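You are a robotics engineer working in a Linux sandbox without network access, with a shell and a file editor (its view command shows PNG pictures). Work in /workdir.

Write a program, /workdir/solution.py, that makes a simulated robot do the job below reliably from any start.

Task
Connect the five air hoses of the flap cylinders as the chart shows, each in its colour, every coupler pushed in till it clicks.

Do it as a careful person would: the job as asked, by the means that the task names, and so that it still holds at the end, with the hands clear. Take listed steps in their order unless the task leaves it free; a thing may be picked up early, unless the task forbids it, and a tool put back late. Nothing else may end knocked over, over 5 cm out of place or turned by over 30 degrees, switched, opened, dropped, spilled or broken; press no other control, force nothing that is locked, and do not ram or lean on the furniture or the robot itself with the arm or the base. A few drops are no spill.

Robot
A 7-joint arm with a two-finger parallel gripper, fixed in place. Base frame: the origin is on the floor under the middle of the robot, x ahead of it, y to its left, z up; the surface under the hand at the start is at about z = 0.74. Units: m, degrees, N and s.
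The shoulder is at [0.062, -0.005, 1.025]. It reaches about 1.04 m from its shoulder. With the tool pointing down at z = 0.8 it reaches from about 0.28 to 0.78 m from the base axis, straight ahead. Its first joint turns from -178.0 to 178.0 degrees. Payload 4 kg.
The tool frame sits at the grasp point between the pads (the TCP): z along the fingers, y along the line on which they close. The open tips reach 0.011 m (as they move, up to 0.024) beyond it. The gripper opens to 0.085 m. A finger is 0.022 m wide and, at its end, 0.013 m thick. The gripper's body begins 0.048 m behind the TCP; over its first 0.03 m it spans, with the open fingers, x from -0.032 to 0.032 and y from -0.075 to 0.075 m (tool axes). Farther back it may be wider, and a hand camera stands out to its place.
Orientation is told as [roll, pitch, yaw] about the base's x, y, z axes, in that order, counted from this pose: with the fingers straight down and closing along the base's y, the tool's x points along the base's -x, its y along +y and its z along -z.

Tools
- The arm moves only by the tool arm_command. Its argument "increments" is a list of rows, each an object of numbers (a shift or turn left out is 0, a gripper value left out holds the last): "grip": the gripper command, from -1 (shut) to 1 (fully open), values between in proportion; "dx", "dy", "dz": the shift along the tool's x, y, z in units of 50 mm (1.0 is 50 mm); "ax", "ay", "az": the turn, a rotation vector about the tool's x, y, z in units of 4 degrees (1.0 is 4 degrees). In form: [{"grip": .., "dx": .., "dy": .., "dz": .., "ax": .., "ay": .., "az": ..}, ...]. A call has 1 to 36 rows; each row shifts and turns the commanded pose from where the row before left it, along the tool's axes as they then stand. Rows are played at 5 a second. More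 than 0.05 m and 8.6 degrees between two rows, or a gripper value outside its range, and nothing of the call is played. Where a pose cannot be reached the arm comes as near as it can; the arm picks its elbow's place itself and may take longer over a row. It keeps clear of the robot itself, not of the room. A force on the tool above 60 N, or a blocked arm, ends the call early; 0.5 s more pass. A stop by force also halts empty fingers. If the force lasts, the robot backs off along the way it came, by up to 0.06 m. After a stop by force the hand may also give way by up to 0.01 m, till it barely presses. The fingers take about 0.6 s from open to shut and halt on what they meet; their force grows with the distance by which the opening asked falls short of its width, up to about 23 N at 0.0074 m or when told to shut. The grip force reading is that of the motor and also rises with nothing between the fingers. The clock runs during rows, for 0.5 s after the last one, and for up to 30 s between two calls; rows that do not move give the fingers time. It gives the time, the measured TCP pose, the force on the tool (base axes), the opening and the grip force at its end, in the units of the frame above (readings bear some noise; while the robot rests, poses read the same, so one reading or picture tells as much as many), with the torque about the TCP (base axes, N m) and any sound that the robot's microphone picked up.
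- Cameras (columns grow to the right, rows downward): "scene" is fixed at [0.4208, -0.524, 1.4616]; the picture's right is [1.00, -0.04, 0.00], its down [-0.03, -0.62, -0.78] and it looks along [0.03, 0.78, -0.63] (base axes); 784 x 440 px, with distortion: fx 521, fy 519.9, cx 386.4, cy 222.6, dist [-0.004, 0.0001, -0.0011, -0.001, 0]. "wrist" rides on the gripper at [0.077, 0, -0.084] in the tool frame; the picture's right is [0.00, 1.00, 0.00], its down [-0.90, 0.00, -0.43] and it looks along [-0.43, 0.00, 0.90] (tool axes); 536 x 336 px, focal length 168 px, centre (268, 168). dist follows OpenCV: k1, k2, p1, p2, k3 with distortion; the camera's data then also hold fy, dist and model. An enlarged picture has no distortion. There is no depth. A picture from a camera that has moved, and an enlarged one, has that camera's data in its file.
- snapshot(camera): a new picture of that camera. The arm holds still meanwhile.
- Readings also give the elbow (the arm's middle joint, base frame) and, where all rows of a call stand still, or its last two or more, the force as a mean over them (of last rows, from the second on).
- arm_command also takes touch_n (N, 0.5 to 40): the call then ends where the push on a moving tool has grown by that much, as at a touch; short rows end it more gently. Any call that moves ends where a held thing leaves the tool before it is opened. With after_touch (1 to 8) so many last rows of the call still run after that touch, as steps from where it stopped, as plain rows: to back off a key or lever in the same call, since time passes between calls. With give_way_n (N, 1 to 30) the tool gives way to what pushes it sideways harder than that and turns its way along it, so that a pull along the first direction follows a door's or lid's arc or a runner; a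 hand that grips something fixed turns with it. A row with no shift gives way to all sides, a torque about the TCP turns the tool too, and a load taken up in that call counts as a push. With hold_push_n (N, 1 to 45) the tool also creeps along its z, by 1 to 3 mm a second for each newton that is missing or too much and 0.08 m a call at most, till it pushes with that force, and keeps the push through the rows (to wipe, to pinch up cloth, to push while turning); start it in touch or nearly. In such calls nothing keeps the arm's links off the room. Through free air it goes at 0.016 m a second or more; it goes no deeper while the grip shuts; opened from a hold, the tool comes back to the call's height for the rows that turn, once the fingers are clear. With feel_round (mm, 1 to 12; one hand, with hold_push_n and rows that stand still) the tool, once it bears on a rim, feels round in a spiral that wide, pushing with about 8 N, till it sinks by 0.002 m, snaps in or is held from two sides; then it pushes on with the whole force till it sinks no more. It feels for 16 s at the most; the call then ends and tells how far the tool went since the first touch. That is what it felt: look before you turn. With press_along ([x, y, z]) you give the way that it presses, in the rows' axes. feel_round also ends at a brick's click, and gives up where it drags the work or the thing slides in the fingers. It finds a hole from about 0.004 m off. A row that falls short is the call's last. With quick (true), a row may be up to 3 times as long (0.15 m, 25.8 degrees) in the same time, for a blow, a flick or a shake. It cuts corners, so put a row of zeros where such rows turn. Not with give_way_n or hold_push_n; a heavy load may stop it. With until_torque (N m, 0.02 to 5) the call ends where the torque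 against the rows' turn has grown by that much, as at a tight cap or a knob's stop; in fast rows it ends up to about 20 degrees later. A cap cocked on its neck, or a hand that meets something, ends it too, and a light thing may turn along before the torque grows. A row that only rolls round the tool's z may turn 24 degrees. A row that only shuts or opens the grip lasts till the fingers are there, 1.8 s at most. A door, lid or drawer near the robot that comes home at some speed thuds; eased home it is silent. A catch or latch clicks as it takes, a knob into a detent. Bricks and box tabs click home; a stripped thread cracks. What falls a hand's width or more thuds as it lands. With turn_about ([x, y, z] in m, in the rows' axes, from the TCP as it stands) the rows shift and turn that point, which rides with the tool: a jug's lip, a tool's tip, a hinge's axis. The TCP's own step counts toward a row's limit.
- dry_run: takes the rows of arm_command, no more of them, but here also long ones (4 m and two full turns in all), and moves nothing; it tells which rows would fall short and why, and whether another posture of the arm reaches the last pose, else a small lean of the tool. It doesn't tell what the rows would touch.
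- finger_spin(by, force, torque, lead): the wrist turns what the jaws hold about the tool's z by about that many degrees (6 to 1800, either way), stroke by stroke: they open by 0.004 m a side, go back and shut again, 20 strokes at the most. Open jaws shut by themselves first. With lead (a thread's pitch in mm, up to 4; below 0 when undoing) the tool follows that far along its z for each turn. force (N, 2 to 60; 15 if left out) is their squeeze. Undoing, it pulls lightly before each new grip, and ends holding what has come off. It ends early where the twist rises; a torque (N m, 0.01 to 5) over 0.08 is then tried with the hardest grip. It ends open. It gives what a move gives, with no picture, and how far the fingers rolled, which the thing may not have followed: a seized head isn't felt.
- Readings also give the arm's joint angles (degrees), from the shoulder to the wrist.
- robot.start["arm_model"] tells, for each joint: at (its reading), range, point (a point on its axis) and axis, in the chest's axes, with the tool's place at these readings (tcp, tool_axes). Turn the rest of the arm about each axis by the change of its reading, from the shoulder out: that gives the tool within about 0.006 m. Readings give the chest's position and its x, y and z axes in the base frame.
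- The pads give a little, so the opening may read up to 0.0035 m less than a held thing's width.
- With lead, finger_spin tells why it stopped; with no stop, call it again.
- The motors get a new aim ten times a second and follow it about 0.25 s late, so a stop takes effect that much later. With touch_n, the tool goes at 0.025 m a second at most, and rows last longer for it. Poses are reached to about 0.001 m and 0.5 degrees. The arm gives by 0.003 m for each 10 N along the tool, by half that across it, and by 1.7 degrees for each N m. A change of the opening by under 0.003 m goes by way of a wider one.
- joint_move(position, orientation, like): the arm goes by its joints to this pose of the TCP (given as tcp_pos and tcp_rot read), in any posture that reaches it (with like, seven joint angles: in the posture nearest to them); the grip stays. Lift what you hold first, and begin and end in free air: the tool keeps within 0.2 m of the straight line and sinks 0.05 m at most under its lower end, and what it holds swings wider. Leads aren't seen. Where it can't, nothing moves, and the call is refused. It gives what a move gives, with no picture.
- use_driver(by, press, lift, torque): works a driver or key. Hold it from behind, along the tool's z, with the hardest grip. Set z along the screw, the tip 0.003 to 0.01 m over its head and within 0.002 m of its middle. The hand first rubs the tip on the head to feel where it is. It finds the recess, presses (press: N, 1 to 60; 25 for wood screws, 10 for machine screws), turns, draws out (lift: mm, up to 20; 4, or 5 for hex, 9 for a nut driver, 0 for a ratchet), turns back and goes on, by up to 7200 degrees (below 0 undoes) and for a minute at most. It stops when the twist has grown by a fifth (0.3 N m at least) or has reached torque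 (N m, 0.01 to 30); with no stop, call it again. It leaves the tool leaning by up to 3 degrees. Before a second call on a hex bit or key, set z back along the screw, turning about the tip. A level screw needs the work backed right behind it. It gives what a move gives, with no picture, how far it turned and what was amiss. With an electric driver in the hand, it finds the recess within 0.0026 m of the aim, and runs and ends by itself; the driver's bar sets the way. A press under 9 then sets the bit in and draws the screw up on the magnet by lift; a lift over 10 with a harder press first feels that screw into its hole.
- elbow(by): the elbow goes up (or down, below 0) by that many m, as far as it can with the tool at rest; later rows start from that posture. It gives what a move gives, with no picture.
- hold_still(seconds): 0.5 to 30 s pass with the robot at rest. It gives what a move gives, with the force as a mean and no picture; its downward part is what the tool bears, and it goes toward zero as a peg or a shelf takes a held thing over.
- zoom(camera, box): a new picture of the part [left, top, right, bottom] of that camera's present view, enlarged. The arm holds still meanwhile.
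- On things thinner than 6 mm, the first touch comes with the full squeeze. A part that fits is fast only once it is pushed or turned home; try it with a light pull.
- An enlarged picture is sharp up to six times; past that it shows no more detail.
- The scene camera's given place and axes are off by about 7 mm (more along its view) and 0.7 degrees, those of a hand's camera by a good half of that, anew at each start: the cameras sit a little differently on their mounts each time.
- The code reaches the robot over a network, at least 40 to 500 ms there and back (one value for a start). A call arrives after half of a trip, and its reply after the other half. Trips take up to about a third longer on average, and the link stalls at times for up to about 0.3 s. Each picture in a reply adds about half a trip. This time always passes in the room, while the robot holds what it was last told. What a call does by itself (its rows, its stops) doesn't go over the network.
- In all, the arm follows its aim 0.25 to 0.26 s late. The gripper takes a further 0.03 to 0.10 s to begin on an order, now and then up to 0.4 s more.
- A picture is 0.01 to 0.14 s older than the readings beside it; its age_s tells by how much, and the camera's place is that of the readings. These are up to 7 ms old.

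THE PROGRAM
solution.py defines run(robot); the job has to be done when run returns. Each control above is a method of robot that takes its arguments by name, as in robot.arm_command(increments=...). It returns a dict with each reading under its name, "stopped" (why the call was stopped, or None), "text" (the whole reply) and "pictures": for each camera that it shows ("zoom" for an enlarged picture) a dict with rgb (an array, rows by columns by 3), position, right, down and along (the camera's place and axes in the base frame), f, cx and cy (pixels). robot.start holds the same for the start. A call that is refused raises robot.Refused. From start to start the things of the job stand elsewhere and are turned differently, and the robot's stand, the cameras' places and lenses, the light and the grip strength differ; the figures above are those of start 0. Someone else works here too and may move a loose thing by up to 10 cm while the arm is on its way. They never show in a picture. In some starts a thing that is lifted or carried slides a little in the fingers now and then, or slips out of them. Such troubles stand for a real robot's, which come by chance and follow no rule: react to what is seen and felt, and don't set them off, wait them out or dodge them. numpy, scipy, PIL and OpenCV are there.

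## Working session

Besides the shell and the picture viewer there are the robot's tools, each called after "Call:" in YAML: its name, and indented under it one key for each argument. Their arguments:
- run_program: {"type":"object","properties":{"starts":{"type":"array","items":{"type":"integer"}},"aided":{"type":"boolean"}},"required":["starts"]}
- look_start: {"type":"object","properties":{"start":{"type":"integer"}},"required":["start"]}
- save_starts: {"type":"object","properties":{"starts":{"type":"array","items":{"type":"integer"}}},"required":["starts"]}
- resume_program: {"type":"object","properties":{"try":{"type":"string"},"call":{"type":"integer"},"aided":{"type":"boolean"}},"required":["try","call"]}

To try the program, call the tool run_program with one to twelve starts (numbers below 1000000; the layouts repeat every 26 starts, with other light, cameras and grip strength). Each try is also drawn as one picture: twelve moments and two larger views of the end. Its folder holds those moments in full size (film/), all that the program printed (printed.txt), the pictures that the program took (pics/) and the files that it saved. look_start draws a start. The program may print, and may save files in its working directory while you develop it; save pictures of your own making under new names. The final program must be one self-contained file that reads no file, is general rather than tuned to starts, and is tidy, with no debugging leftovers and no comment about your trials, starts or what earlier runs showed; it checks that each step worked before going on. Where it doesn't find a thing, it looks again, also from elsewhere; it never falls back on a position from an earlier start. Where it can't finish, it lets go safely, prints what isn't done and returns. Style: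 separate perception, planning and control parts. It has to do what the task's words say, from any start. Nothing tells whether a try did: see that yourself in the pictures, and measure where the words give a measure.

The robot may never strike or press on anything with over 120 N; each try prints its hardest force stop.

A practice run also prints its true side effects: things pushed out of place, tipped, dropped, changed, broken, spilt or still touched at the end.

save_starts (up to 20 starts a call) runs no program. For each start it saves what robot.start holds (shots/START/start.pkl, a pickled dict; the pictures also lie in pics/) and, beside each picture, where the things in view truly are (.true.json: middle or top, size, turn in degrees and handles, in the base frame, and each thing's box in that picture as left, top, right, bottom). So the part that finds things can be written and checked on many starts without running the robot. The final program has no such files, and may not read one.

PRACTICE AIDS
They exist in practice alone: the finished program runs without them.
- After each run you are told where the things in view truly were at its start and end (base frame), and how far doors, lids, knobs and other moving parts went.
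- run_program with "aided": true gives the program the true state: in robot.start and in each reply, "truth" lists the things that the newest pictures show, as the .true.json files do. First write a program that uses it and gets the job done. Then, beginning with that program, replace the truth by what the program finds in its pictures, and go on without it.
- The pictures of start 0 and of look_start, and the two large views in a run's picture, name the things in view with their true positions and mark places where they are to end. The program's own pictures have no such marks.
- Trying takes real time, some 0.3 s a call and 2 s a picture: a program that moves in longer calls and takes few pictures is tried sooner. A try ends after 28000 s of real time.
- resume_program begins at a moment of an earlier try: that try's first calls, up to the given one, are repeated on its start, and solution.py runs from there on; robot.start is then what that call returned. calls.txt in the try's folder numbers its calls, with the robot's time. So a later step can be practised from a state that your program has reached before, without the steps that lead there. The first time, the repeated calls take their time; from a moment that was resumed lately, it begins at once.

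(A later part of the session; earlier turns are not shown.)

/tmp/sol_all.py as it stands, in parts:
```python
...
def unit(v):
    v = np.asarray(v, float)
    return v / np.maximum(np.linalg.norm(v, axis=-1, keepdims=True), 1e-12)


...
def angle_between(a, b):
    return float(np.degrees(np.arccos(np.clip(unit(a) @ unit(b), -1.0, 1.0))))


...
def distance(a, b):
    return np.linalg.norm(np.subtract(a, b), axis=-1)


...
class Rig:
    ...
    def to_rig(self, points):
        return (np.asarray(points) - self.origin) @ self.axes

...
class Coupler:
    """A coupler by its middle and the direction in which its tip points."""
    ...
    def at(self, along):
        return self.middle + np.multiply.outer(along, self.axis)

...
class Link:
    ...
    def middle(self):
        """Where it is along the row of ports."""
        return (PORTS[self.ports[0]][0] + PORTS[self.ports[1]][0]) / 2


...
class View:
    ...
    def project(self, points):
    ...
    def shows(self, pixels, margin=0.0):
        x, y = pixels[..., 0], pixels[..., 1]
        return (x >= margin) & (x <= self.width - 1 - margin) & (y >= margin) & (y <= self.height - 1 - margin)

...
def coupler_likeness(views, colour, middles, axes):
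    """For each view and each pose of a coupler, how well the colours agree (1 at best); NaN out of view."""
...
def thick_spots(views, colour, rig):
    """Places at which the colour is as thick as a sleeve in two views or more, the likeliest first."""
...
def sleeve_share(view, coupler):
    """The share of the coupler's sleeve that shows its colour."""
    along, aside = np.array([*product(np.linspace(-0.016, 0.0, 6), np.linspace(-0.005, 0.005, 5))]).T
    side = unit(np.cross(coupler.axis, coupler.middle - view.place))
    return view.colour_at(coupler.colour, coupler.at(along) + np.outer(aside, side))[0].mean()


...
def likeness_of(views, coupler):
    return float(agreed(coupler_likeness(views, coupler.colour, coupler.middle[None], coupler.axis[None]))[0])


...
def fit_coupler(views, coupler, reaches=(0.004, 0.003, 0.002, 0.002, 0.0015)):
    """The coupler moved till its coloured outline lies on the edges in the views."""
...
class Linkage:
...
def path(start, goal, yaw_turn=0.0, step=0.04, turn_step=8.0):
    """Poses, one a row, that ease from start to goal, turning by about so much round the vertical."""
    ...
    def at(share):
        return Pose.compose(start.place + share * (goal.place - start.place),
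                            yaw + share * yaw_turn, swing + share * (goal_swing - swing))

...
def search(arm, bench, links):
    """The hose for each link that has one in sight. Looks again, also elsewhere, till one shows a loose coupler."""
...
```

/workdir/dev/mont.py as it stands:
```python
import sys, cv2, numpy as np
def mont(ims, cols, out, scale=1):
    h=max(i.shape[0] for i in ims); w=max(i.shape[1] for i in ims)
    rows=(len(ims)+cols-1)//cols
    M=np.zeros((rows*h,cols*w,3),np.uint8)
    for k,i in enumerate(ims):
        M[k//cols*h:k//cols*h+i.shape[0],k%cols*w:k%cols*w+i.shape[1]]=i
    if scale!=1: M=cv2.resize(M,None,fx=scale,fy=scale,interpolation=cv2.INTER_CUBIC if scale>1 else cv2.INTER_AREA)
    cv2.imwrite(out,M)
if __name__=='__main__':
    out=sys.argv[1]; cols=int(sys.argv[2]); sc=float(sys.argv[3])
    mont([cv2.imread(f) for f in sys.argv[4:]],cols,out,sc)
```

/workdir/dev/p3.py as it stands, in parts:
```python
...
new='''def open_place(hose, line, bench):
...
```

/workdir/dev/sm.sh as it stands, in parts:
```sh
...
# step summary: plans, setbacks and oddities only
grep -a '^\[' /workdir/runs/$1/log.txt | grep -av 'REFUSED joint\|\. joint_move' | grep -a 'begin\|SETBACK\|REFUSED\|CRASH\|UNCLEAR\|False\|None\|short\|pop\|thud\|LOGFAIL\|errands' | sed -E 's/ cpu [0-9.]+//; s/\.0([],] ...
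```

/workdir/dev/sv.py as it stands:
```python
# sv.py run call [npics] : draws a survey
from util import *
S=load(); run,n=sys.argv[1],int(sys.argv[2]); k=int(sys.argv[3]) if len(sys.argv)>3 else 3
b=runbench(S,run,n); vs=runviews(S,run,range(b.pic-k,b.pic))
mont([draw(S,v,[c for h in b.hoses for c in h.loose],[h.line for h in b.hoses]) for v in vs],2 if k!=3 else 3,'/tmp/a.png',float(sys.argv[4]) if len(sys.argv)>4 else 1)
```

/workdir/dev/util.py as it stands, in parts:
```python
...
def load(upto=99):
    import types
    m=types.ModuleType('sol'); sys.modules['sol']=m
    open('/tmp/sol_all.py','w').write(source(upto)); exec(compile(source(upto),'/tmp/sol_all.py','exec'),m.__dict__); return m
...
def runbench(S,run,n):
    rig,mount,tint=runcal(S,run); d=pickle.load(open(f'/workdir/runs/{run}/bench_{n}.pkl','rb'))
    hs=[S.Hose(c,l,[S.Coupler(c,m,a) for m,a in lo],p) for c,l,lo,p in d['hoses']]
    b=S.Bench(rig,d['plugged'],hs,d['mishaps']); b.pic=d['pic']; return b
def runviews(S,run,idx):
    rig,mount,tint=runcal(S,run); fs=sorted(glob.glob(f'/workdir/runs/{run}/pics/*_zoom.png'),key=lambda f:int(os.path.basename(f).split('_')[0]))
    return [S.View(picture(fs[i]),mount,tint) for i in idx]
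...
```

```bash
cd /workdir; for s in 23 24 25 1 18 5 13 7 16 21; do echo -n "$s: ref $(grep -ac REFUSED runs/021_start$s/log.txt) reach $(grep -ac 'out of reach' runs/021_start$s/log.txt) pop $(grep -ac 'heard.*pop' runs/021_start$s/log.txt); "; done; echo; for s in 5 24; do echo == $s; grep -a "begin\|SETBACK\|'touch_n': 8.0\|heard.*pop" runs/021_start$s/log.txt | sed -E 's/ cpu [0-9.]+//; s/\.0([],])/\1/g; s/ +/ /g; s/\. arm_command ([0-9]+) .*F (\[[^]]*\]) op ([0-9.]+) .*\] ?(stopped in row [0-9]+)?.*/      rows \1 F \2 op \3 \4/; s/ op 0.0.. tilt.* turn/ turn/' | grep -av -e '->' | cut -c1-150; done
```

```text
23: ref 0 reach 0 pop 0; 24: ref 0 reach 0 pop 0; 25: ref 2 reach 0 pop 0; 1: ref 0 reach 0 pop 0; 18: ref 0 reach 0 pop 0; 5: ref 0 reach 0 pop 0; 13: ref 0 reach 0 pop 0; 7: ref 0 reach 0 pop 0; 16: ref 0 reach 0 pop 1; 21: ref 0 reach 0 pop 0; 
== 5
[52 138s] begin SHIFT red w 0.006 to [-0.05, 0.09, 0.1] from [-0.113, -0.092, 0.083] lean 45 turn -97 cost 1.5 (g 0.0) #0
[57 154s]       rows 26 F [0.1, -1, 0] op 0.0055 
[76 203s] begin SHIFT red w 0.006 to [-0.12, -0.11, 0.05] from [-0.133, 0.128, 0.027] lean 45 turn 85 cost 4.7 (g 0.0) #0
[82 226s]       rows 30 F [-0.9, 0, -0.4] op 0.005 
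[209 532s] begin SHIFT blue w 0.006 to [-0.11, 0.07, 0.11] from [-0.179, -0.019, 0.098] lean 25 turn -57 cost 2.2 (g 0.4) #0
[214 544s]       rows 19 F [-0.8, 0.5, 1] op 0.0051 
[233 602s] begin SHIFT blue w 0.006 to [-0.15, -0.04, 0.08] from [-0.19, 0.029, 0.098] lean 45 turn 34 cost 2.4 (g 0.2) #0
[238 610s]       rows 23 F [-1.9, 0.7, -3.8] op 0.0052 stopped in row 4
[257 664s] begin SHIFT blue w 0.006 to [-0.17, -0.06, 0.11] from [-0.181, 0.029, 0.1] lean 45 turn 36 cost 2.3 (g 0.1) #0
[262 672s]       rows 23 F [-1.7, 0.2, -3.9] op 0.0052 stopped in row 4
[281 726s] begin SHIFT blue w 0.006 to [-0.15, -0.05, 0.11] from [-0.172, 0.033, 0.104] lean 45 turn 37 cost 2.6 (g 0.0) #0
[286 733s]       rows 22 F [-0.4, -0.3, -6.1] op 0.0055 stopped in row 3
[305 786s] begin SHIFT blue w 0.006 to [-0.15, -0.06, 0.12] from [-0.172, 0.027, 0.103] lean 45 turn 38 cost 2.6 (g 0.0) #0
[310 793s]       rows 23 F [-1, 0.5, -6.6] op 0.0053 stopped in row 3
[329 845s] begin SHIFT blue w 0.006 to [-0.16, -0.05, 0.12] from [-0.173, 0.026, 0.107] lean 45 turn 37 cost 2.6 (g 0.0) #0
[335 853s]       rows 22 F [-1.2, 0.8, -3.3] op 0.0052 stopped in row 3
[354 906s] begin SHIFT blue w 0.006 to [-0.16, -0.05, 0.12] from [-0.168, 0.027, 0.108] lean 45 turn 36 cost 2.5 (g 0.0) #0
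[360 914s]       rows 22 F [-1.8, 0.6, -4.3] op 0.0052 stopped in row 4
[502 1242s] begin SHIFT blue w 0.006 to [-0.18, -0.06, 0.11] from [-0.182, 0.027, 0.099] lean 45 turn 37 cost 2.4 (g 0.2) #0
[508 1250s]       rows 23 F [-1.8, 0.6, -3.8] op 0.005 stopped in row 4
[527 1303s] begin SHIFT blue w 0.006 to [-0.18, -0.06, 0.11] from [-0.181, 0.027, 0.099] lean 45 turn 37 cost 2.3 (g 0.1) #0
[532 1310s]       rows 23 F [-2.7, -1.3, -5.5] op 0.0053 stopped in row 4
[551 1364s] begin SHIFT blue w 0.006 to [-0.18, -0.06, 0.11] from [-0.18, 0.027, 0.105] lean 45 turn 37 cost 2.2 (g 0.0) #0
[556 1371s]       rows 23 F [-1.9, -0.3, -5] op 0.0052 stopped in row 4
[587 1449s] begin SHIFT blue w 0.006 to [-0.18, -0.06, 0.11] from [-0.18, 0.027, 0.101] lean 45 turn 37 cost 2.3 (g 0.2) #0
[593 1457s]       rows 22 F [-0.7, -0.6, -4.5] op 0.0051 stopped in row 3
== 24
[57 155s] begin SHIFT red w 0.006 to [-0.03, 0.11, 0.11] from [-0.134, -0.059, 0.087] lean 45 turn -98 cost 1.5 (g 0.0) #0
[62 172s]       rows 26 F [0, 0.6, 0] op 0.0051 
[81 220s] begin SHIFT red w 0.006 to [-0.08, -0.19, 0.06] from [-0.108, 0.116, 0.031] lean 45 turn 119 cost 5.9 (g 1.0) #0
[88 246s]       rows 36 F [0.2, 0.3, 0.9] op 0.0054 
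[107 299s] begin SHIFT red w 0.006 to [-0.15, -0.16, 0.02] from [-0.114, -0.19, 0.001] lean 45 turn -11 cost 1.2 (g 0.0) #0
[112 310s]       rows 12 F [-0.9, 0.2, -0.4] op 0.0054 
[131 364s] begin SHIFT red w 0.006 to [-0.11, -0.17, 0.02] from [-0.149, -0.168, 0.001] lean 45 turn 11 cost 1.2 (g 0.0) #0
[136 375s]       rows 12 F [-0.6, -0.2, -0.9] op 0.0051 
[155 430s] begin SHIFT red w 0.006 to [-0.15, -0.16, 0.02] from [-0.114, -0.183, 0.006] lean 45 turn -10 cost 1.1 (g 0.0) #0
[160 441s]       rows 12 F [0.6, 0.3, -0.6] op 0.0054 
[179 493s] begin SHIFT red w 0.006 to [-0.11, -0.17, 0.03] from [-0.142, -0.163, 0.015] lean 25 turn 11 cost 1.2 (g 0.0) #0
[184 504s]       rows 12 F [-1.1, 0.5, -0.2] op 0.0051 
[203 558s] begin SHIFT red w 0.006 to [-0.15, -0.16, 0.02] from [-0.114, -0.185, 0.004] lean 45 turn -10 cost 1.2 (g 0.0) #0
[208 569s]       rows 12 F [0.1, 0.5, 0] op 0.0053 
[336 862s] begin SHIFT blue w 0.006 to [0.17, -0.16, -0.02] from [0.404, -0.27, -0.045] lean 25 turn -55 cost 4.1 (g 0.0) #0
[341 885s]       rows 28 F [-0.5, 0, -0.3] op 0.0052 
[389 1007s] begin SHIFT yellow w 0.006 to [0.09, 0.08, 0.09] from [0.189, -0.03, 0.081] lean 25 turn 71 cost 1.5 (g 0.0) #0
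[395 1022s]       rows 22 F [0.6, -0.9, 1.1] op 0.0051 
[408 1052s] begin SHIFT yellow w 0.006 to [0.19, -0.12, 0.08] from [0.159, 0.109, 0.072] lean 45 turn -86 cost 4.9 (g 0.2) #0
[415 1075s]       rows 30 F [-0.3, -0.4, -0.9] op 0.0055 
[533 1361s] begin SHIFT red w 0.006 to [-0.11, -0.05, 0.11] from [-0.127, 0.012, 0.121] lean 25 turn 30 cost 3.9 (g 1.5) #0
[538 1368s]       rows 22 F [-0.5, -0.4, -5.2] op 0.0073 stopped in row 3
[563 1423s] SETBACK the coupler can't be brought to its port as it is held
[579 1469s] begin SHIFT red w 0.006 to [-0.13, -0.05, 0.11] from [-0.123, 0.013, 0.129] lean 25 turn 28 cost 2.6 (g 0.3) #0
[585 1477s]       rows 22 F [0.1, -0.2, -5.2] op 0.0069 stopped in row 3
[616 1555s] begin SHIFT red w 0.006 to [-0.16, -0.1, 0.08] from [-0.157, 0.013, 0.096] lean 45 turn 34 cost 2.0 (g 0.7) #0
[624 1566s] SETBACK the fingers didn't get hold
```

View /workdir/runs/021_start5/film.png

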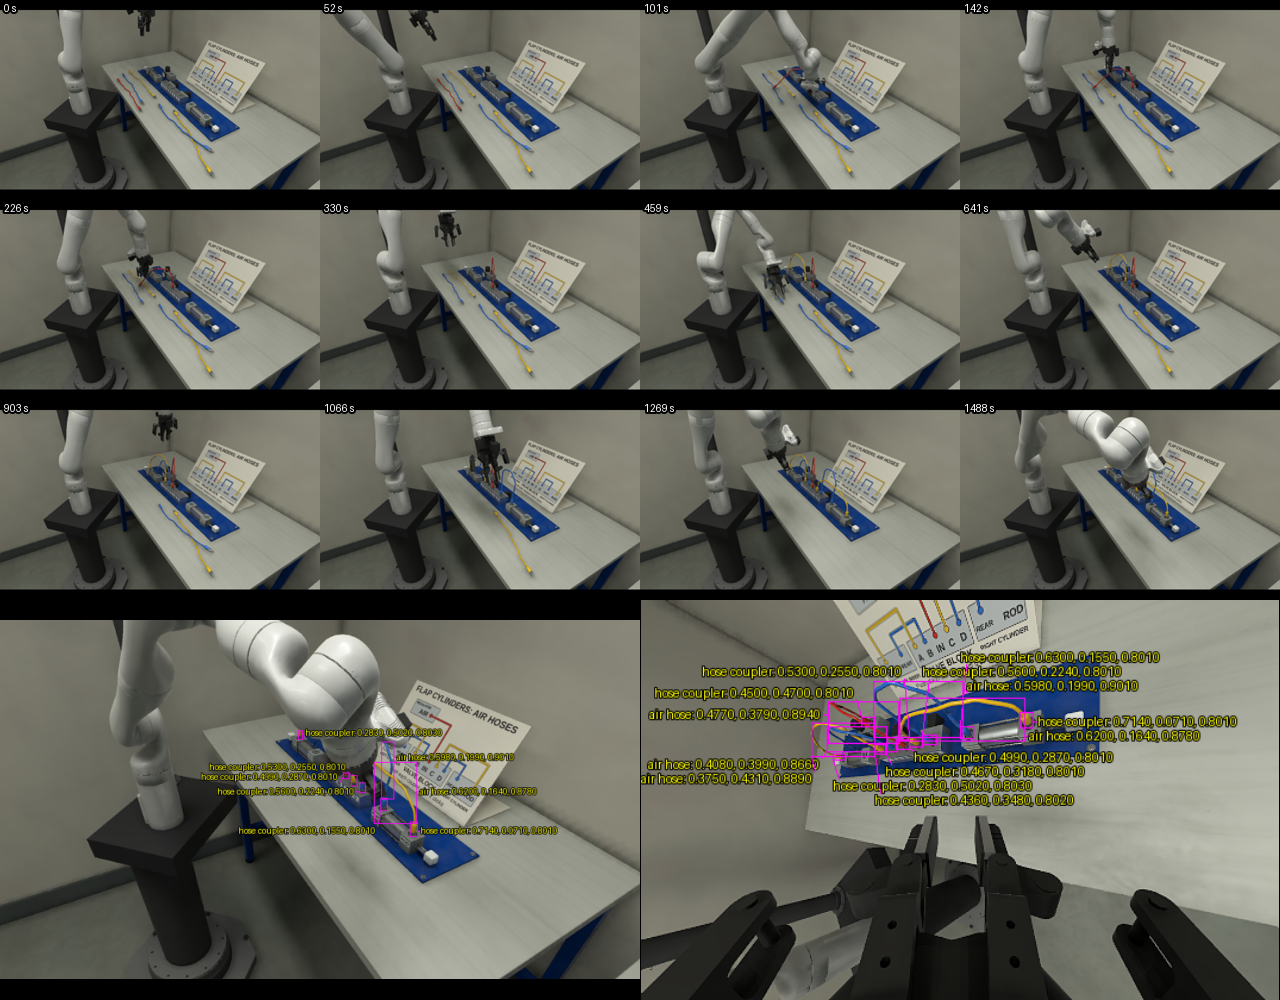

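```bash
cd /workdir && awk '/^\[/{n=substr($1,2)+0} n>=89 && n<=180' runs/021_start24/log.txt | grep -a 'red\|errands' | sed -E 's/\.0([],])/\1/g; s/ +/ /g' | cut -c1-170; python3 - <<'E'
import glob,re,ast,numpy as np
mv=[];sl=[]
for f in sorted(glob.glob('/workdir/runs/0[12][1489]_*/log.txt')):
    prev=None
    for l in open(f,errors='ignore'):
        if ' begin ' in l: prev=None
        if m:=re.search(r'sight cpu \S+ moved (\[.*?\])',l): mv.append((np.linalg.norm(ast.literal_eval(m.group(1))),f[14:25],l[:12]))
        if m:=re.search(r'see_held cpu \S+ (\[.*?\]) yaw/pivot (\[.*?\])',l):
            cur=np.array(ast.literal_eval(m.group(1))+ast.literal_eval(m.group(2)))
            if prev is not None: sl.append((np.linalg.norm((cur-prev)[:3]),abs(cur-prev)[4],f[14:25],l[:12]))
            prev=cur
print(len(mv),[(round(a,1),b,c) for a,b,c in sorted(mv)[-6:]]); print(len(sl),[(round(a,1),round(p),b,c) for a,p,b,c in sorted(sl)[-10:]])
E
```

```text
 red n=43 ['IN'] 
 red n=43 ['IN'] 
[103 283s] errands cpu 0.0 0 plans, errands []
[103 283s] errands cpu 0.4 104 plans, errands [1.2, 1.3, 2]
[107 299s] begin cpu 0.0 SHIFT red w 0.006 to [-0.15, -0.16, 0.02] from [-0.114, -0.19, 0.001] lean 45 op 0.032 tilt 13 wind 289 turn -11 cost 1.2 (g 0.0) #0
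 red n=43 ['IN'] 
 red n=43 ['IN'] 
[127 348s] errands cpu 0.0 0 plans, errands []
[127 348s] errands cpu 0.4 135 plans, errands [1.2, 1.3, 1.4]
[131 364s] begin cpu 0.0 SHIFT red w 0.006 to [-0.11, -0.17, 0.02] from [-0.149, -0.168, 0.001] lean 45 op 0.032 tilt 13 wind 277 turn 11 cost 1.2 (g 0.0) #0
 red n=43 ['IN'] 
 red n=43 ['IN'] 
[151 414s] errands cpu 0.0 0 plans, errands []
[151 414s] errands cpu 0.5 109 plans, errands [1.1, 1.3, 2.6]
[155 430s] begin cpu 0.0 SHIFT red w 0.006 to [-0.15, -0.16, 0.02] from [-0.114, -0.183, 0.006] lean 45 op 0.032 tilt 15 wind 285 turn -10 cost 1.1 (g 0.0) #0
 red n=43 ['IN'] 
 red n=43 ['IN'] 
[175 479s] errands cpu 0.0 0 plans, errands []
[175 479s] errands cpu 0.2 137 plans, errands [1.2, 1.3, 1.7]
[179 493s] begin cpu 0.0 SHIFT red w 0.006 to [-0.11, -0.17, 0.03] from [-0.142, -0.163, 0.015] lean 25 op 0.032 tilt 30 wind 262 turn 11 cost 1.2 (g 0.0) #0
457 [(np.float64(6.3), '018_start17', '[232 560s] s'), (np.float64(7.0), '014_start24', '[320 748s] s'), (np.float64(8.5), '014_start1/', '[291 729s] s'), (np.float64(11.6), '014_start0/', '[411 958s] s'), (np.float64(12.1), '014_start24', '[360 849s] s'), (np.float64(13.6), '018_start20', '[253 580s] s')]
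477 [(np.float64(1.1), 0, '011_start0/', '[188 283s] s'), (np.float64(1.2), 0, '011_start0/', '[123 182s] s'), (np.float64(1.2), 0, '019_start4/', '[91 231s] se'), (np.float64(1.2), 0, '019_start19', '[89 226s] se'), (np.float64(1.2), 0, '011_start0/', '[51 75s] see'), (np.float64(1.2), 18, '014_start24', '[453 1078s] '), (np.float64(1.3), 0, '011_start0/', '[121 177s] s'), (np.float64(1.4), 4, '021_start24', '[261 687s] s'), (np.float64(5.9), 1, '014_start24', '[95 219s] se'), (np.float64(6.8), 0, '018_start5/', '[106 233s] s')]
```

```bash
cd /workdir/dev && ls ../runs/021_start24/bench_1[0-5]*; python3 sv.py 021_start24 121 3 1.2 && cp /tmp/a.png /tmp/b.png && python3 sv.py 021_start24 127 3 1.2 && python3 -c "
from PIL import Image
a=Image.open('/tmp/b.png'); b=Image.open('/tmp/a.png')
c=Image.new('RGB',(a.width,a.height+b.height)); c.paste(a,(0,0)); c.paste(b,(0,a.height)); c.save('/tmp/a.png')"; python3 - <<'E'
from util import *
S=load()
for n in (103,127):
    b=runbench(S,'021_start24',n)
    for h in b.hoses:
        if h.colour=='red': print(n, np.round(b.rig.to_rig(h.line[-9::2]),3).tolist())
E
```

```text
../runs/021_start24/bench_103.pkl
../runs/021_start24/bench_121.pkl
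../runs/021_start24/bench_127.pkl
../runs/021_start24/bench_145.pkl
../runs/021_start24/bench_151.pkl
103 [[-0.095, -0.175, 0.033], [-0.102, -0.181, 0.02], [-0.11, -0.187, 0.008], [-0.117, -0.194, -0.004], [-0.125, -0.202, -0.016]]
127 [[-0.129, -0.155, 0.033], [-0.137, -0.16, 0.02], [-0.145, -0.165, 0.007], [-0.154, -0.171, -0.005], [-0.164, -0.177, -0.016]]
```

View /tmp/a.png

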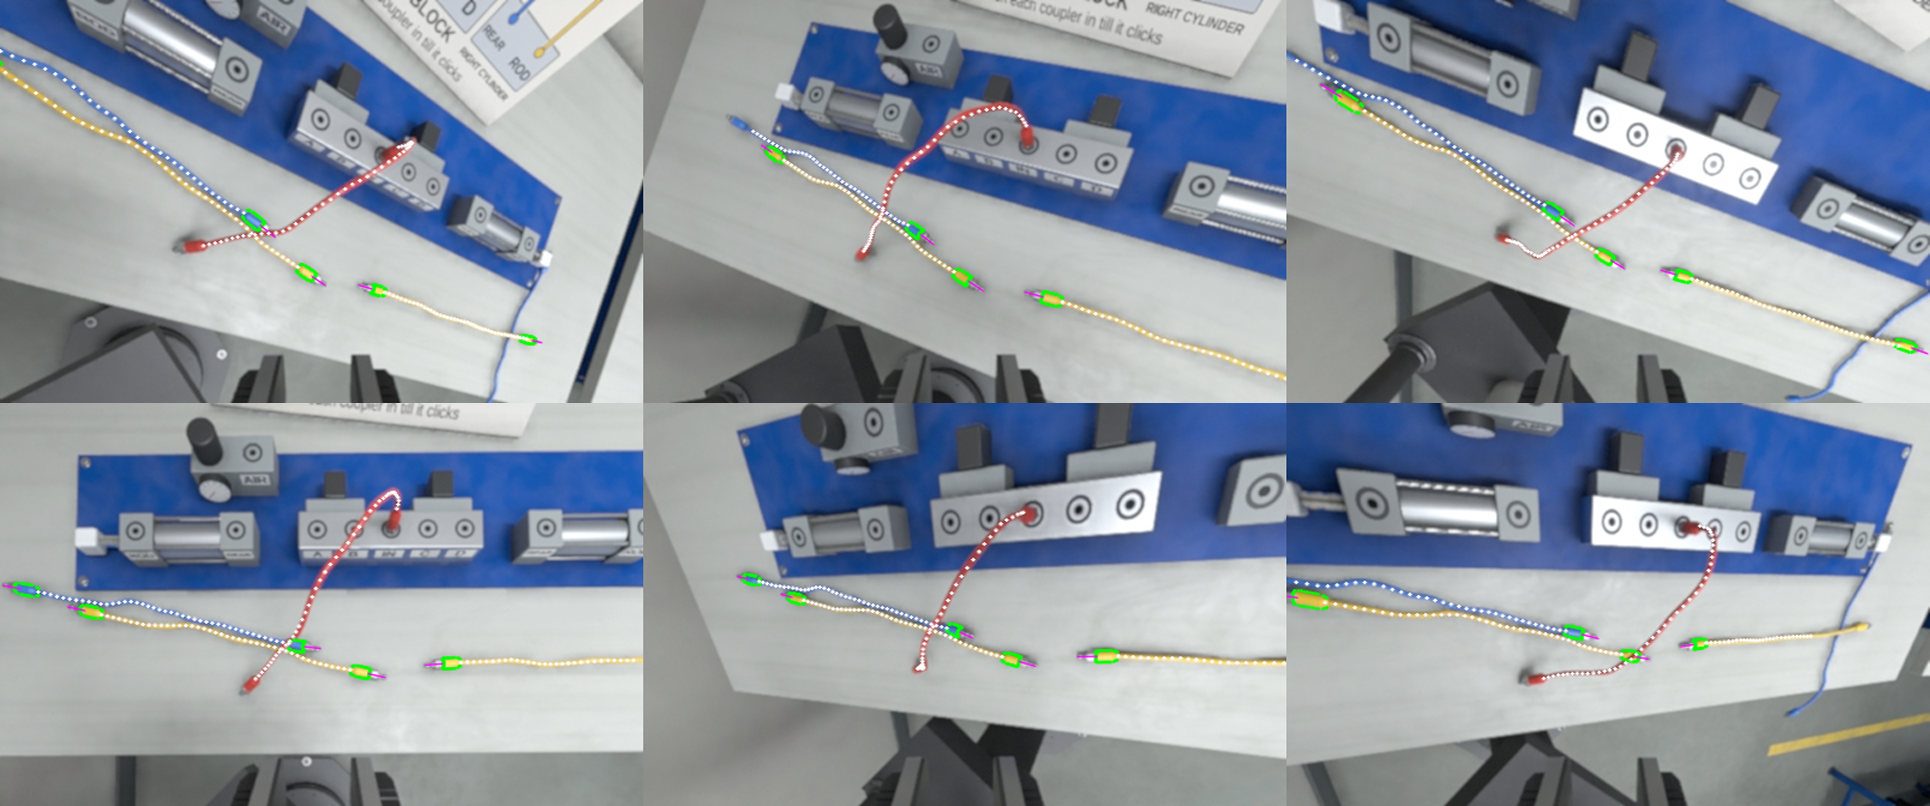

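```bash
cd /workdir/dev && cat > t47.py <<'E'
from util import *
S=load(); np.set_printoptions(suppress=True,linewidth=220,precision=2)
# every traced hose that lacks its far coupler: try a seed at the line's end
for d in sorted(glob.glob('/workdir/runs/0[12][189]_*')):
    run=os.path.basename(d)
    if not os.path.exists(d+'/cal.pkl') or run.startswith('011'): continue
    for f in sorted(glob.glob(d+'/bench_*.pkl'),key=lambda f:int(f.split('_')[-1][:-4])):
        n=int(f.split('_')[-1][:-4]); b=runbench(S,run,n); vs=None
        for h in b.hoses:
            if h.whole or not h.traced: continue
            vs=vs or runviews(S,run,range(b.pic-3,b.pic))
            axis=S.unit(h.line[-1]-h.line[-3]); seed=S.Coupler(h.colour,h.line[-1]-S.CONE_BACK*axis,axis)
            shown=sum(v.shows(v.project(seed.middle),8) for v in vs)
            if shown<2: continue
            c=S.fit_coupler(vs,seed,(0.006,0.004,0.003,0.002,0.002,0.0015))
            sc=S.coupler_likeness(vs,h.colour,c.middle[None],c.axis[None])[:,0]
            ang=[min(a,180-a) for v in vs for a in [S.angle_between(c.axis,c.middle-v.place)]]
            print(run[:3],run[9:],n,h.colour,h.ports,b.rig.to_rig(c.middle),'moved %.0f/%.0f'%(1000*S.distance(c.middle,seed.middle),S.angle_between(c.axis,seed.axis)),'like',sc,'%.2f'%S.likeness_of(vs,c),'ang',np.round(ang).astype(int),'share',np.array([S.sleeve_share(v,c) for v in vs]),'spots',sum(S.distance(p,c.at(-0.008))<0.012 for p in S.thick_spots(vs,h.colour,b.rig)))
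E
python3 t47.py > /tmp/t47.txt; wc -l /tmp/t47.txt; grep -v '^021' /tmp/t47.txt | cut -c1-190 | head -50; grep '^021 24' /tmp/t47.txt | cut -c1-190 | head -12
```

```text
179 /tmp/t47.txt
018 14 227 blue ['D'] [ 0.32 -0.07 -0.03] moved 9/9 like [0.42 0.67 0.28] 0.50 ang [37 38 11] share [0.87 1.   0.91] spots 1
018 16 54 red ['IN'] [-0.17 -0.17 -0.03] moved 0/3 like [ nan 0.79 0.52] 0.66 ang [43 47 28] share [0. 1. 1.] spots 1
018 16 180 blue ['B'] [-0.29 -0.05 -0.03] moved 3/6 like [ nan 0.57 0.68] 0.62 ang [42 41 35] share [0. 1. 1.] spots 1
018 16 186 blue ['B'] [-0.29 -0.05 -0.03] moved 6/11 like [0.56 0.14 0.69] 0.54 ang [36  7 36] share [1.   0.99 0.99] spots 2
018 16 321 yellow ['C'] [ 0.29 -0.06 -0.03] moved 2/1 like [ 0.58  0.54 -0.1 ] 0.47 ang [31 34  4] share [0.99 1.   1.  ] spots 3
018 16 327 yellow ['C'] [ 0.29 -0.06 -0.03] moved 4/5 like [0.73 0.72 0.29] 0.65 ang [47 43 15] share [1. 1. 1.] spots 1
018 17 274 yellow ['left ROD'] [-0.27 -0.28 -0.05] moved 2/22 like [ nan 0.8  0.64] 0.72 ang [26 83 54] share [0. 1. 1.] spots 1
018 17 284 blue [] [ 0.12 -0.31 -0.21] moved 3/3 like [0.   0.04 0.3 ] 0.14 ang [25 18 10] share [0.   0.76 0.89] spots 1
018 17 414 blue ['D'] [ 0.33 -0.06 -0.03] moved 9/12 like [0.4  0.61 0.3 ] 0.47 ang [29 35  7] share [0.93 1.   0.99] spots 2
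018 19 180 yellow ['A'] [-0.33 -0.06 -0.03] moved 3/1 like [ nan 0.73 0.38] 0.55 ang [46 44 23] share [0. 1. 1.] spots 2
018 19 189 red ['AIR'] [0.02 0.16 0.07] moved 4/9 like [ nan 0.19 0.19] 0.19 ang [21 26 43] share [0.   0.31 0.55] spots 0
018 19 189 blue ['B'] [-0.26 -0.06  0.09] moved 3/9 like [0.   0.   0.51] 0.21 ang [50 61 65] share [0.01 0.   0.41] spots 0
018 2 308 blue ['D'] [ 0.32 -0.05 -0.03] moved 6/6 like [0.61 0.61 0.29] 0.56 ang [37 34 11] share [0.93 1.   0.74] spots 2
018 3 224 blue ['D'] [ 0.33 -0.05 -0.03] moved 9/9 like [0.45 0.45 0.12] 0.40 ang [31 37  9] share [0.98 1.   1.  ] spots 2
018 3 289 blue ['right REAR'] [0.04 0.07 0.04] moved 8/8 like [ 0.   -0.26  0.3 ] 0.12 ang [35 29  5] share [0.   0.42 0.6 ] spots 0
018 5 179 blue ['B'] [-0.28 -0.09 -0.03] moved 2/4 like [ nan 0.78 0.43] 0.60 ang [40 44 27] share [0.   1.   0.99] spots 1
018 5 185 blue ['B'] [-0.28 -0.09 -0.03] moved 5/7 like [0.63 0.28 0.68] 0.59 ang [35  6 35] share [1.   0.82 0.99] spots 2
018 7 52 red ['IN'] [ 0.09 -0.23 -0.03] moved 3/4 like [0.76 0.66 0.35] 0.65 ang [43 36 11] share [0.95 1.   0.95] spots 1
018 7 237 blue ['D'] [ 0.32 -0.07 -0.03] moved 12/11 like [0.58 0.7  0.37] 0.60 ang [47 46 20] share [0.94 1.   1.  ] spots 2
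019 1 178 blue ['B'] [-0.28 -0.05 -0.03] moved 3/5 like [0.7  0.64 0.3 ] 0.61 ang [42 36 10] share [1.   0.98 1.  ] spots 1
019 1 184 blue ['B'] [-0.28 -0.05 -0.03] moved 3/3 like [0.69 0.24 0.62] 0.59 ang [39 16 32] share [1.   0.85 0.99] spots 1
019 15 186 blue [] [ 0.26  0.16 -0.04] moved 12/11 like [0.59 0.66  nan] 0.62 ang [40 33 56] share [0.97 1.   0.  ] spots 1
019 15 260 blue [] [0.19 0.06 0.06] moved 3/19 like [0.   0.37 0.99] 0.57 ang [60 23 56] share [0.   0.8  0.99] spots 1
019 17 284 blue ['right REAR'] [0.04 0.07 0.03] moved 2/4 like [ 0.   -0.17  0.23] 0.10 ang [35 27  2] share [0.   0.47 0.77] spots 0
019 18 75 yellow [] [-0.1  -0.1  -0.04] moved 3/13 like [0.28 0.32 0.99] 0.59 ang [81 64 84] share [0.39 0.44 0.97] spots 1
019 18 141 blue [] [-0.08  0.04 -0.  ] moved 7/10 like [0.78 0.98 1.  ] 0.95 ang [69 78 78] share [1.   0.96 0.99] spots 1
019 18 168 blue [] [-0.04  0.04 -0.  ] moved 5/6 like [0.88 0.86 0.98] 0.92 ang [68 79 74] share [1.   0.94 1.  ] spots 1
019 18 221 blue [] [-0.01  0.06 -0.01] moved 13/17 like [0.84 0.74 0.35] 0.71 ang [66 85 83] share [0.8  0.63 0.35] spots 0
019 23 40 red [] [-0.21  0.03 -0.  ] moved 5/10 like [0.57 0.48 0.92] 0.70 ang [64 85 89] share [0.59 0.56 0.94] spots 2
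019 23 95 red ['IN'] [-0.04  0.22  0.02] moved 13/4 like [ 0.2  -0.01  0.  ] 0.08 ang [17 14 22] share [0.7  0.48 0.  ] spots 0
019 23 119 red ['IN'] [ 0.09  0.15 -0.01] moved 5/7 like [0.   0.07 0.2 ] 0.11 ang [42 33 23] share [0.   0.   0.67] spots 0
019 23 142 red ['IN'] [ 0.08  0.19 -0.03] moved 6/3 like [ 0.71  0.8  -0.14] 0.63 ang [38 46 10] share [0.98 1.   1.  ] spots 0
019 23 230 red ['IN'] [ 0.08  0.19 -0.03] moved 7/9 like [0.35 0.42  nan] 0.38 ang [12 26 12] share [0.95 1.   1.  ] spots 0
019 23 387 red ['IN'] [ 0.08  0.19 -0.03] moved 5/10 like [ 0.27  0.84 -0.12] 0.46 ang [39 48 12] share [0.71 1.   1.  ] spots 0
019 23 399 red ['IN'] [ 0.08  0.19 -0.03] moved 7/9 like [ 0.29  0.81 -0.08] 0.46 ang [39 49 13] share [0.71 1.   1.  ] spots 0
019 23 411 red ['IN'] [ 0.08  0.19 -0.03] moved 5/9 like [ 0.23  0.88 -0.08] 0.46 ang [41 50 14] share [0.69 1.   1.  ] spots 0
019 23 423 red ['IN'] [ 0.09  0.19 -0.03] moved 5/38 like [0.49 0.72 0.34] 0.56 ang [72 85 49] share [0.56 0.59 0.9 ] spots 0
019 24 19 blue [] [-0.11 -0.13 -0.04] moved 4/9 like [ nan 0.81 0.98] 0.90 ang [71 64 87] share [0.   0.83 0.98] spots 1
019 24 48 red ['IN'] [-0.21 -0.12 -0.03] moved 1/2 like [0.83 0.51 0.35] 0.62 ang [44 33 11] share [1. 1. 1.] spots 1
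019 24 54 red ['IN'] [-0.21 -0.12 -0.03] moved 2/6 like [0.67 0.32 0.68] 0.61 ang [37  8 35] share [1.   0.99 1.  ] spots 2
019 24 128 yellow ['A'] [-0.32 -0.07 -0.03] moved 5/5 like [0.8  0.57 0.36] 0.63 ang [47 34 15] share [1. 1. 1.] spots 2
019 24 134 yellow ['A'] [-0.32 -0.07 -0.03] moved 3/3 like [0.6  0.32 0.66] 0.58 ang [36  8 35] share [1. 1. 1.] spots 1
019 24 207 blue ['B'] [-0.28 -0.05 -0.03] moved 5/5 like [0.68 0.63 0.31] 0.60 ang [40 34  8] share [1.   0.99 1.  ] spots 1
019 24 213 blue ['B'] [-0.28 -0.05 -0.03] moved 4/7 like [0.51 0.31 0.56] 0.50 ang [31  6 32] share [1.   0.66 0.94] spots 2
019 24 276 blue [] [ 0.43 -0.03 -0.03] moved 7/24 like [0.63 0.92 0.29] 0.70 ang [28 50 52] share [0.68 0.98 0.57] spots 2
019 24 303 yellow ['C'] [ 0.33 -0.03 -0.03] moved 2/7 like [0.1  0.56 0.42] 0.42 ang [21 46 25] share [1.   1.   0.98] spots 1
019 24 383 blue ['D'] [ 0.35 -0.04 -0.03] moved 4/7 like [0.44 0.78 0.24] 0.55 ang [27 46 19] share [0.96 1.   1.  ] spots 3
019 25 82 red ['IN'] [ 0.11 -0.21 -0.03] moved 7/10 like [0.68 0.67 0.31] 0.61 ang [37 35  6] share [0.99 1.   1.  ] spots 1
019 25 202 blue ['B'] [-0.28 -0.06 -0.03] moved 4/6 like [0.68 0.64 0.31] 0.60 ang [38 34  6] share [1.   0.99 1.  ] spots 1
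019 25 208 blue ['B'] [-0.28 -0.06 -0.03] moved 4/4 like [0.58 0.3  0.6 ] 0.54 ang [32  7 31] share [1.   0.92 1.  ] spots 1
021 24 47 red ['IN'] [-0.22 -0.12 -0.03] moved 4/2 like [0.89 0.53 0.33] 0.64 ang [49 35 15] share [1. 1. 1.] spots 2
021 24 53 red ['IN'] [-0.22 -0.12 -0.03] moved 2/3 like [0.65 0.32 0.73] 0.63 ang [38  6 40] share [0.99 1.   0.99] spots 2
021 24 77 red ['IN'] [-0.06  0.17 -0.04] moved 9/21 like [0.53 0.97 0.55] 0.72 ang [51 77 40] share [1. 1. 1.] spots 0
021 24 97 red ['IN'] [-0.14 -0.21 -0.03] moved 4/8 like [0.87 0.42 0.42] 0.61 ang [49 26 22] share [1.   1.   0.98] spots 1
021 24 103 red ['IN'] [-0.14 -0.21 -0.03] moved 1/3 like [0.68 0.31 0.76] 0.65 ang [40  8 43] share [1.   0.98 0.99] spots 1
021 24 121 red ['IN'] [-0.18 -0.18 -0.03] moved 3/1 like [0.87 0.42 0.42] 0.61 ang [50 26 23] share [0.99 1.   0.99] spots 2
021 24 127 red ['IN'] [-0.18 -0.18 -0.03] moved 3/3 like [0.68 0.32 0.77] 0.66 ang [38  7 45] share [1.   0.98 0.99] spots 2
021 24 145 red ['IN'] [-0.13 -0.2  -0.03] moved 4/7 like [0.72 0.37 0.42] 0.54 ang [43 21 18] share [1.   1.   0.99] spots 2
021 24 151 red ['IN'] [-0.13 -0.2  -0.03] moved 2/1 like [0.66 0.24 0.7 ] 0.60 ang [36  4 38] share [1.   1.   0.97] spots 1
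021 24 169 red ['IN'] [-0.18 -0.18 -0.03] moved 4/5 like [0.82 0.35 0.41] 0.57 ang [47 23 22] share [1.   1.   0.99] spots 1
021 24 175 red ['IN'] [-0.18 -0.18 -0.03] moved 2/3 like [0.66 0.32 0.74] 0.64 ang [37  6 43] share [1.   0.97 0.98] spots 2
021 24 193 red ['IN'] [-0.13 -0.2  -0.03] moved 6/11 like [0.76 0.39 0.41] 0.55 ang [45 24 19] share [1.   1.   0.98] spots 1
```

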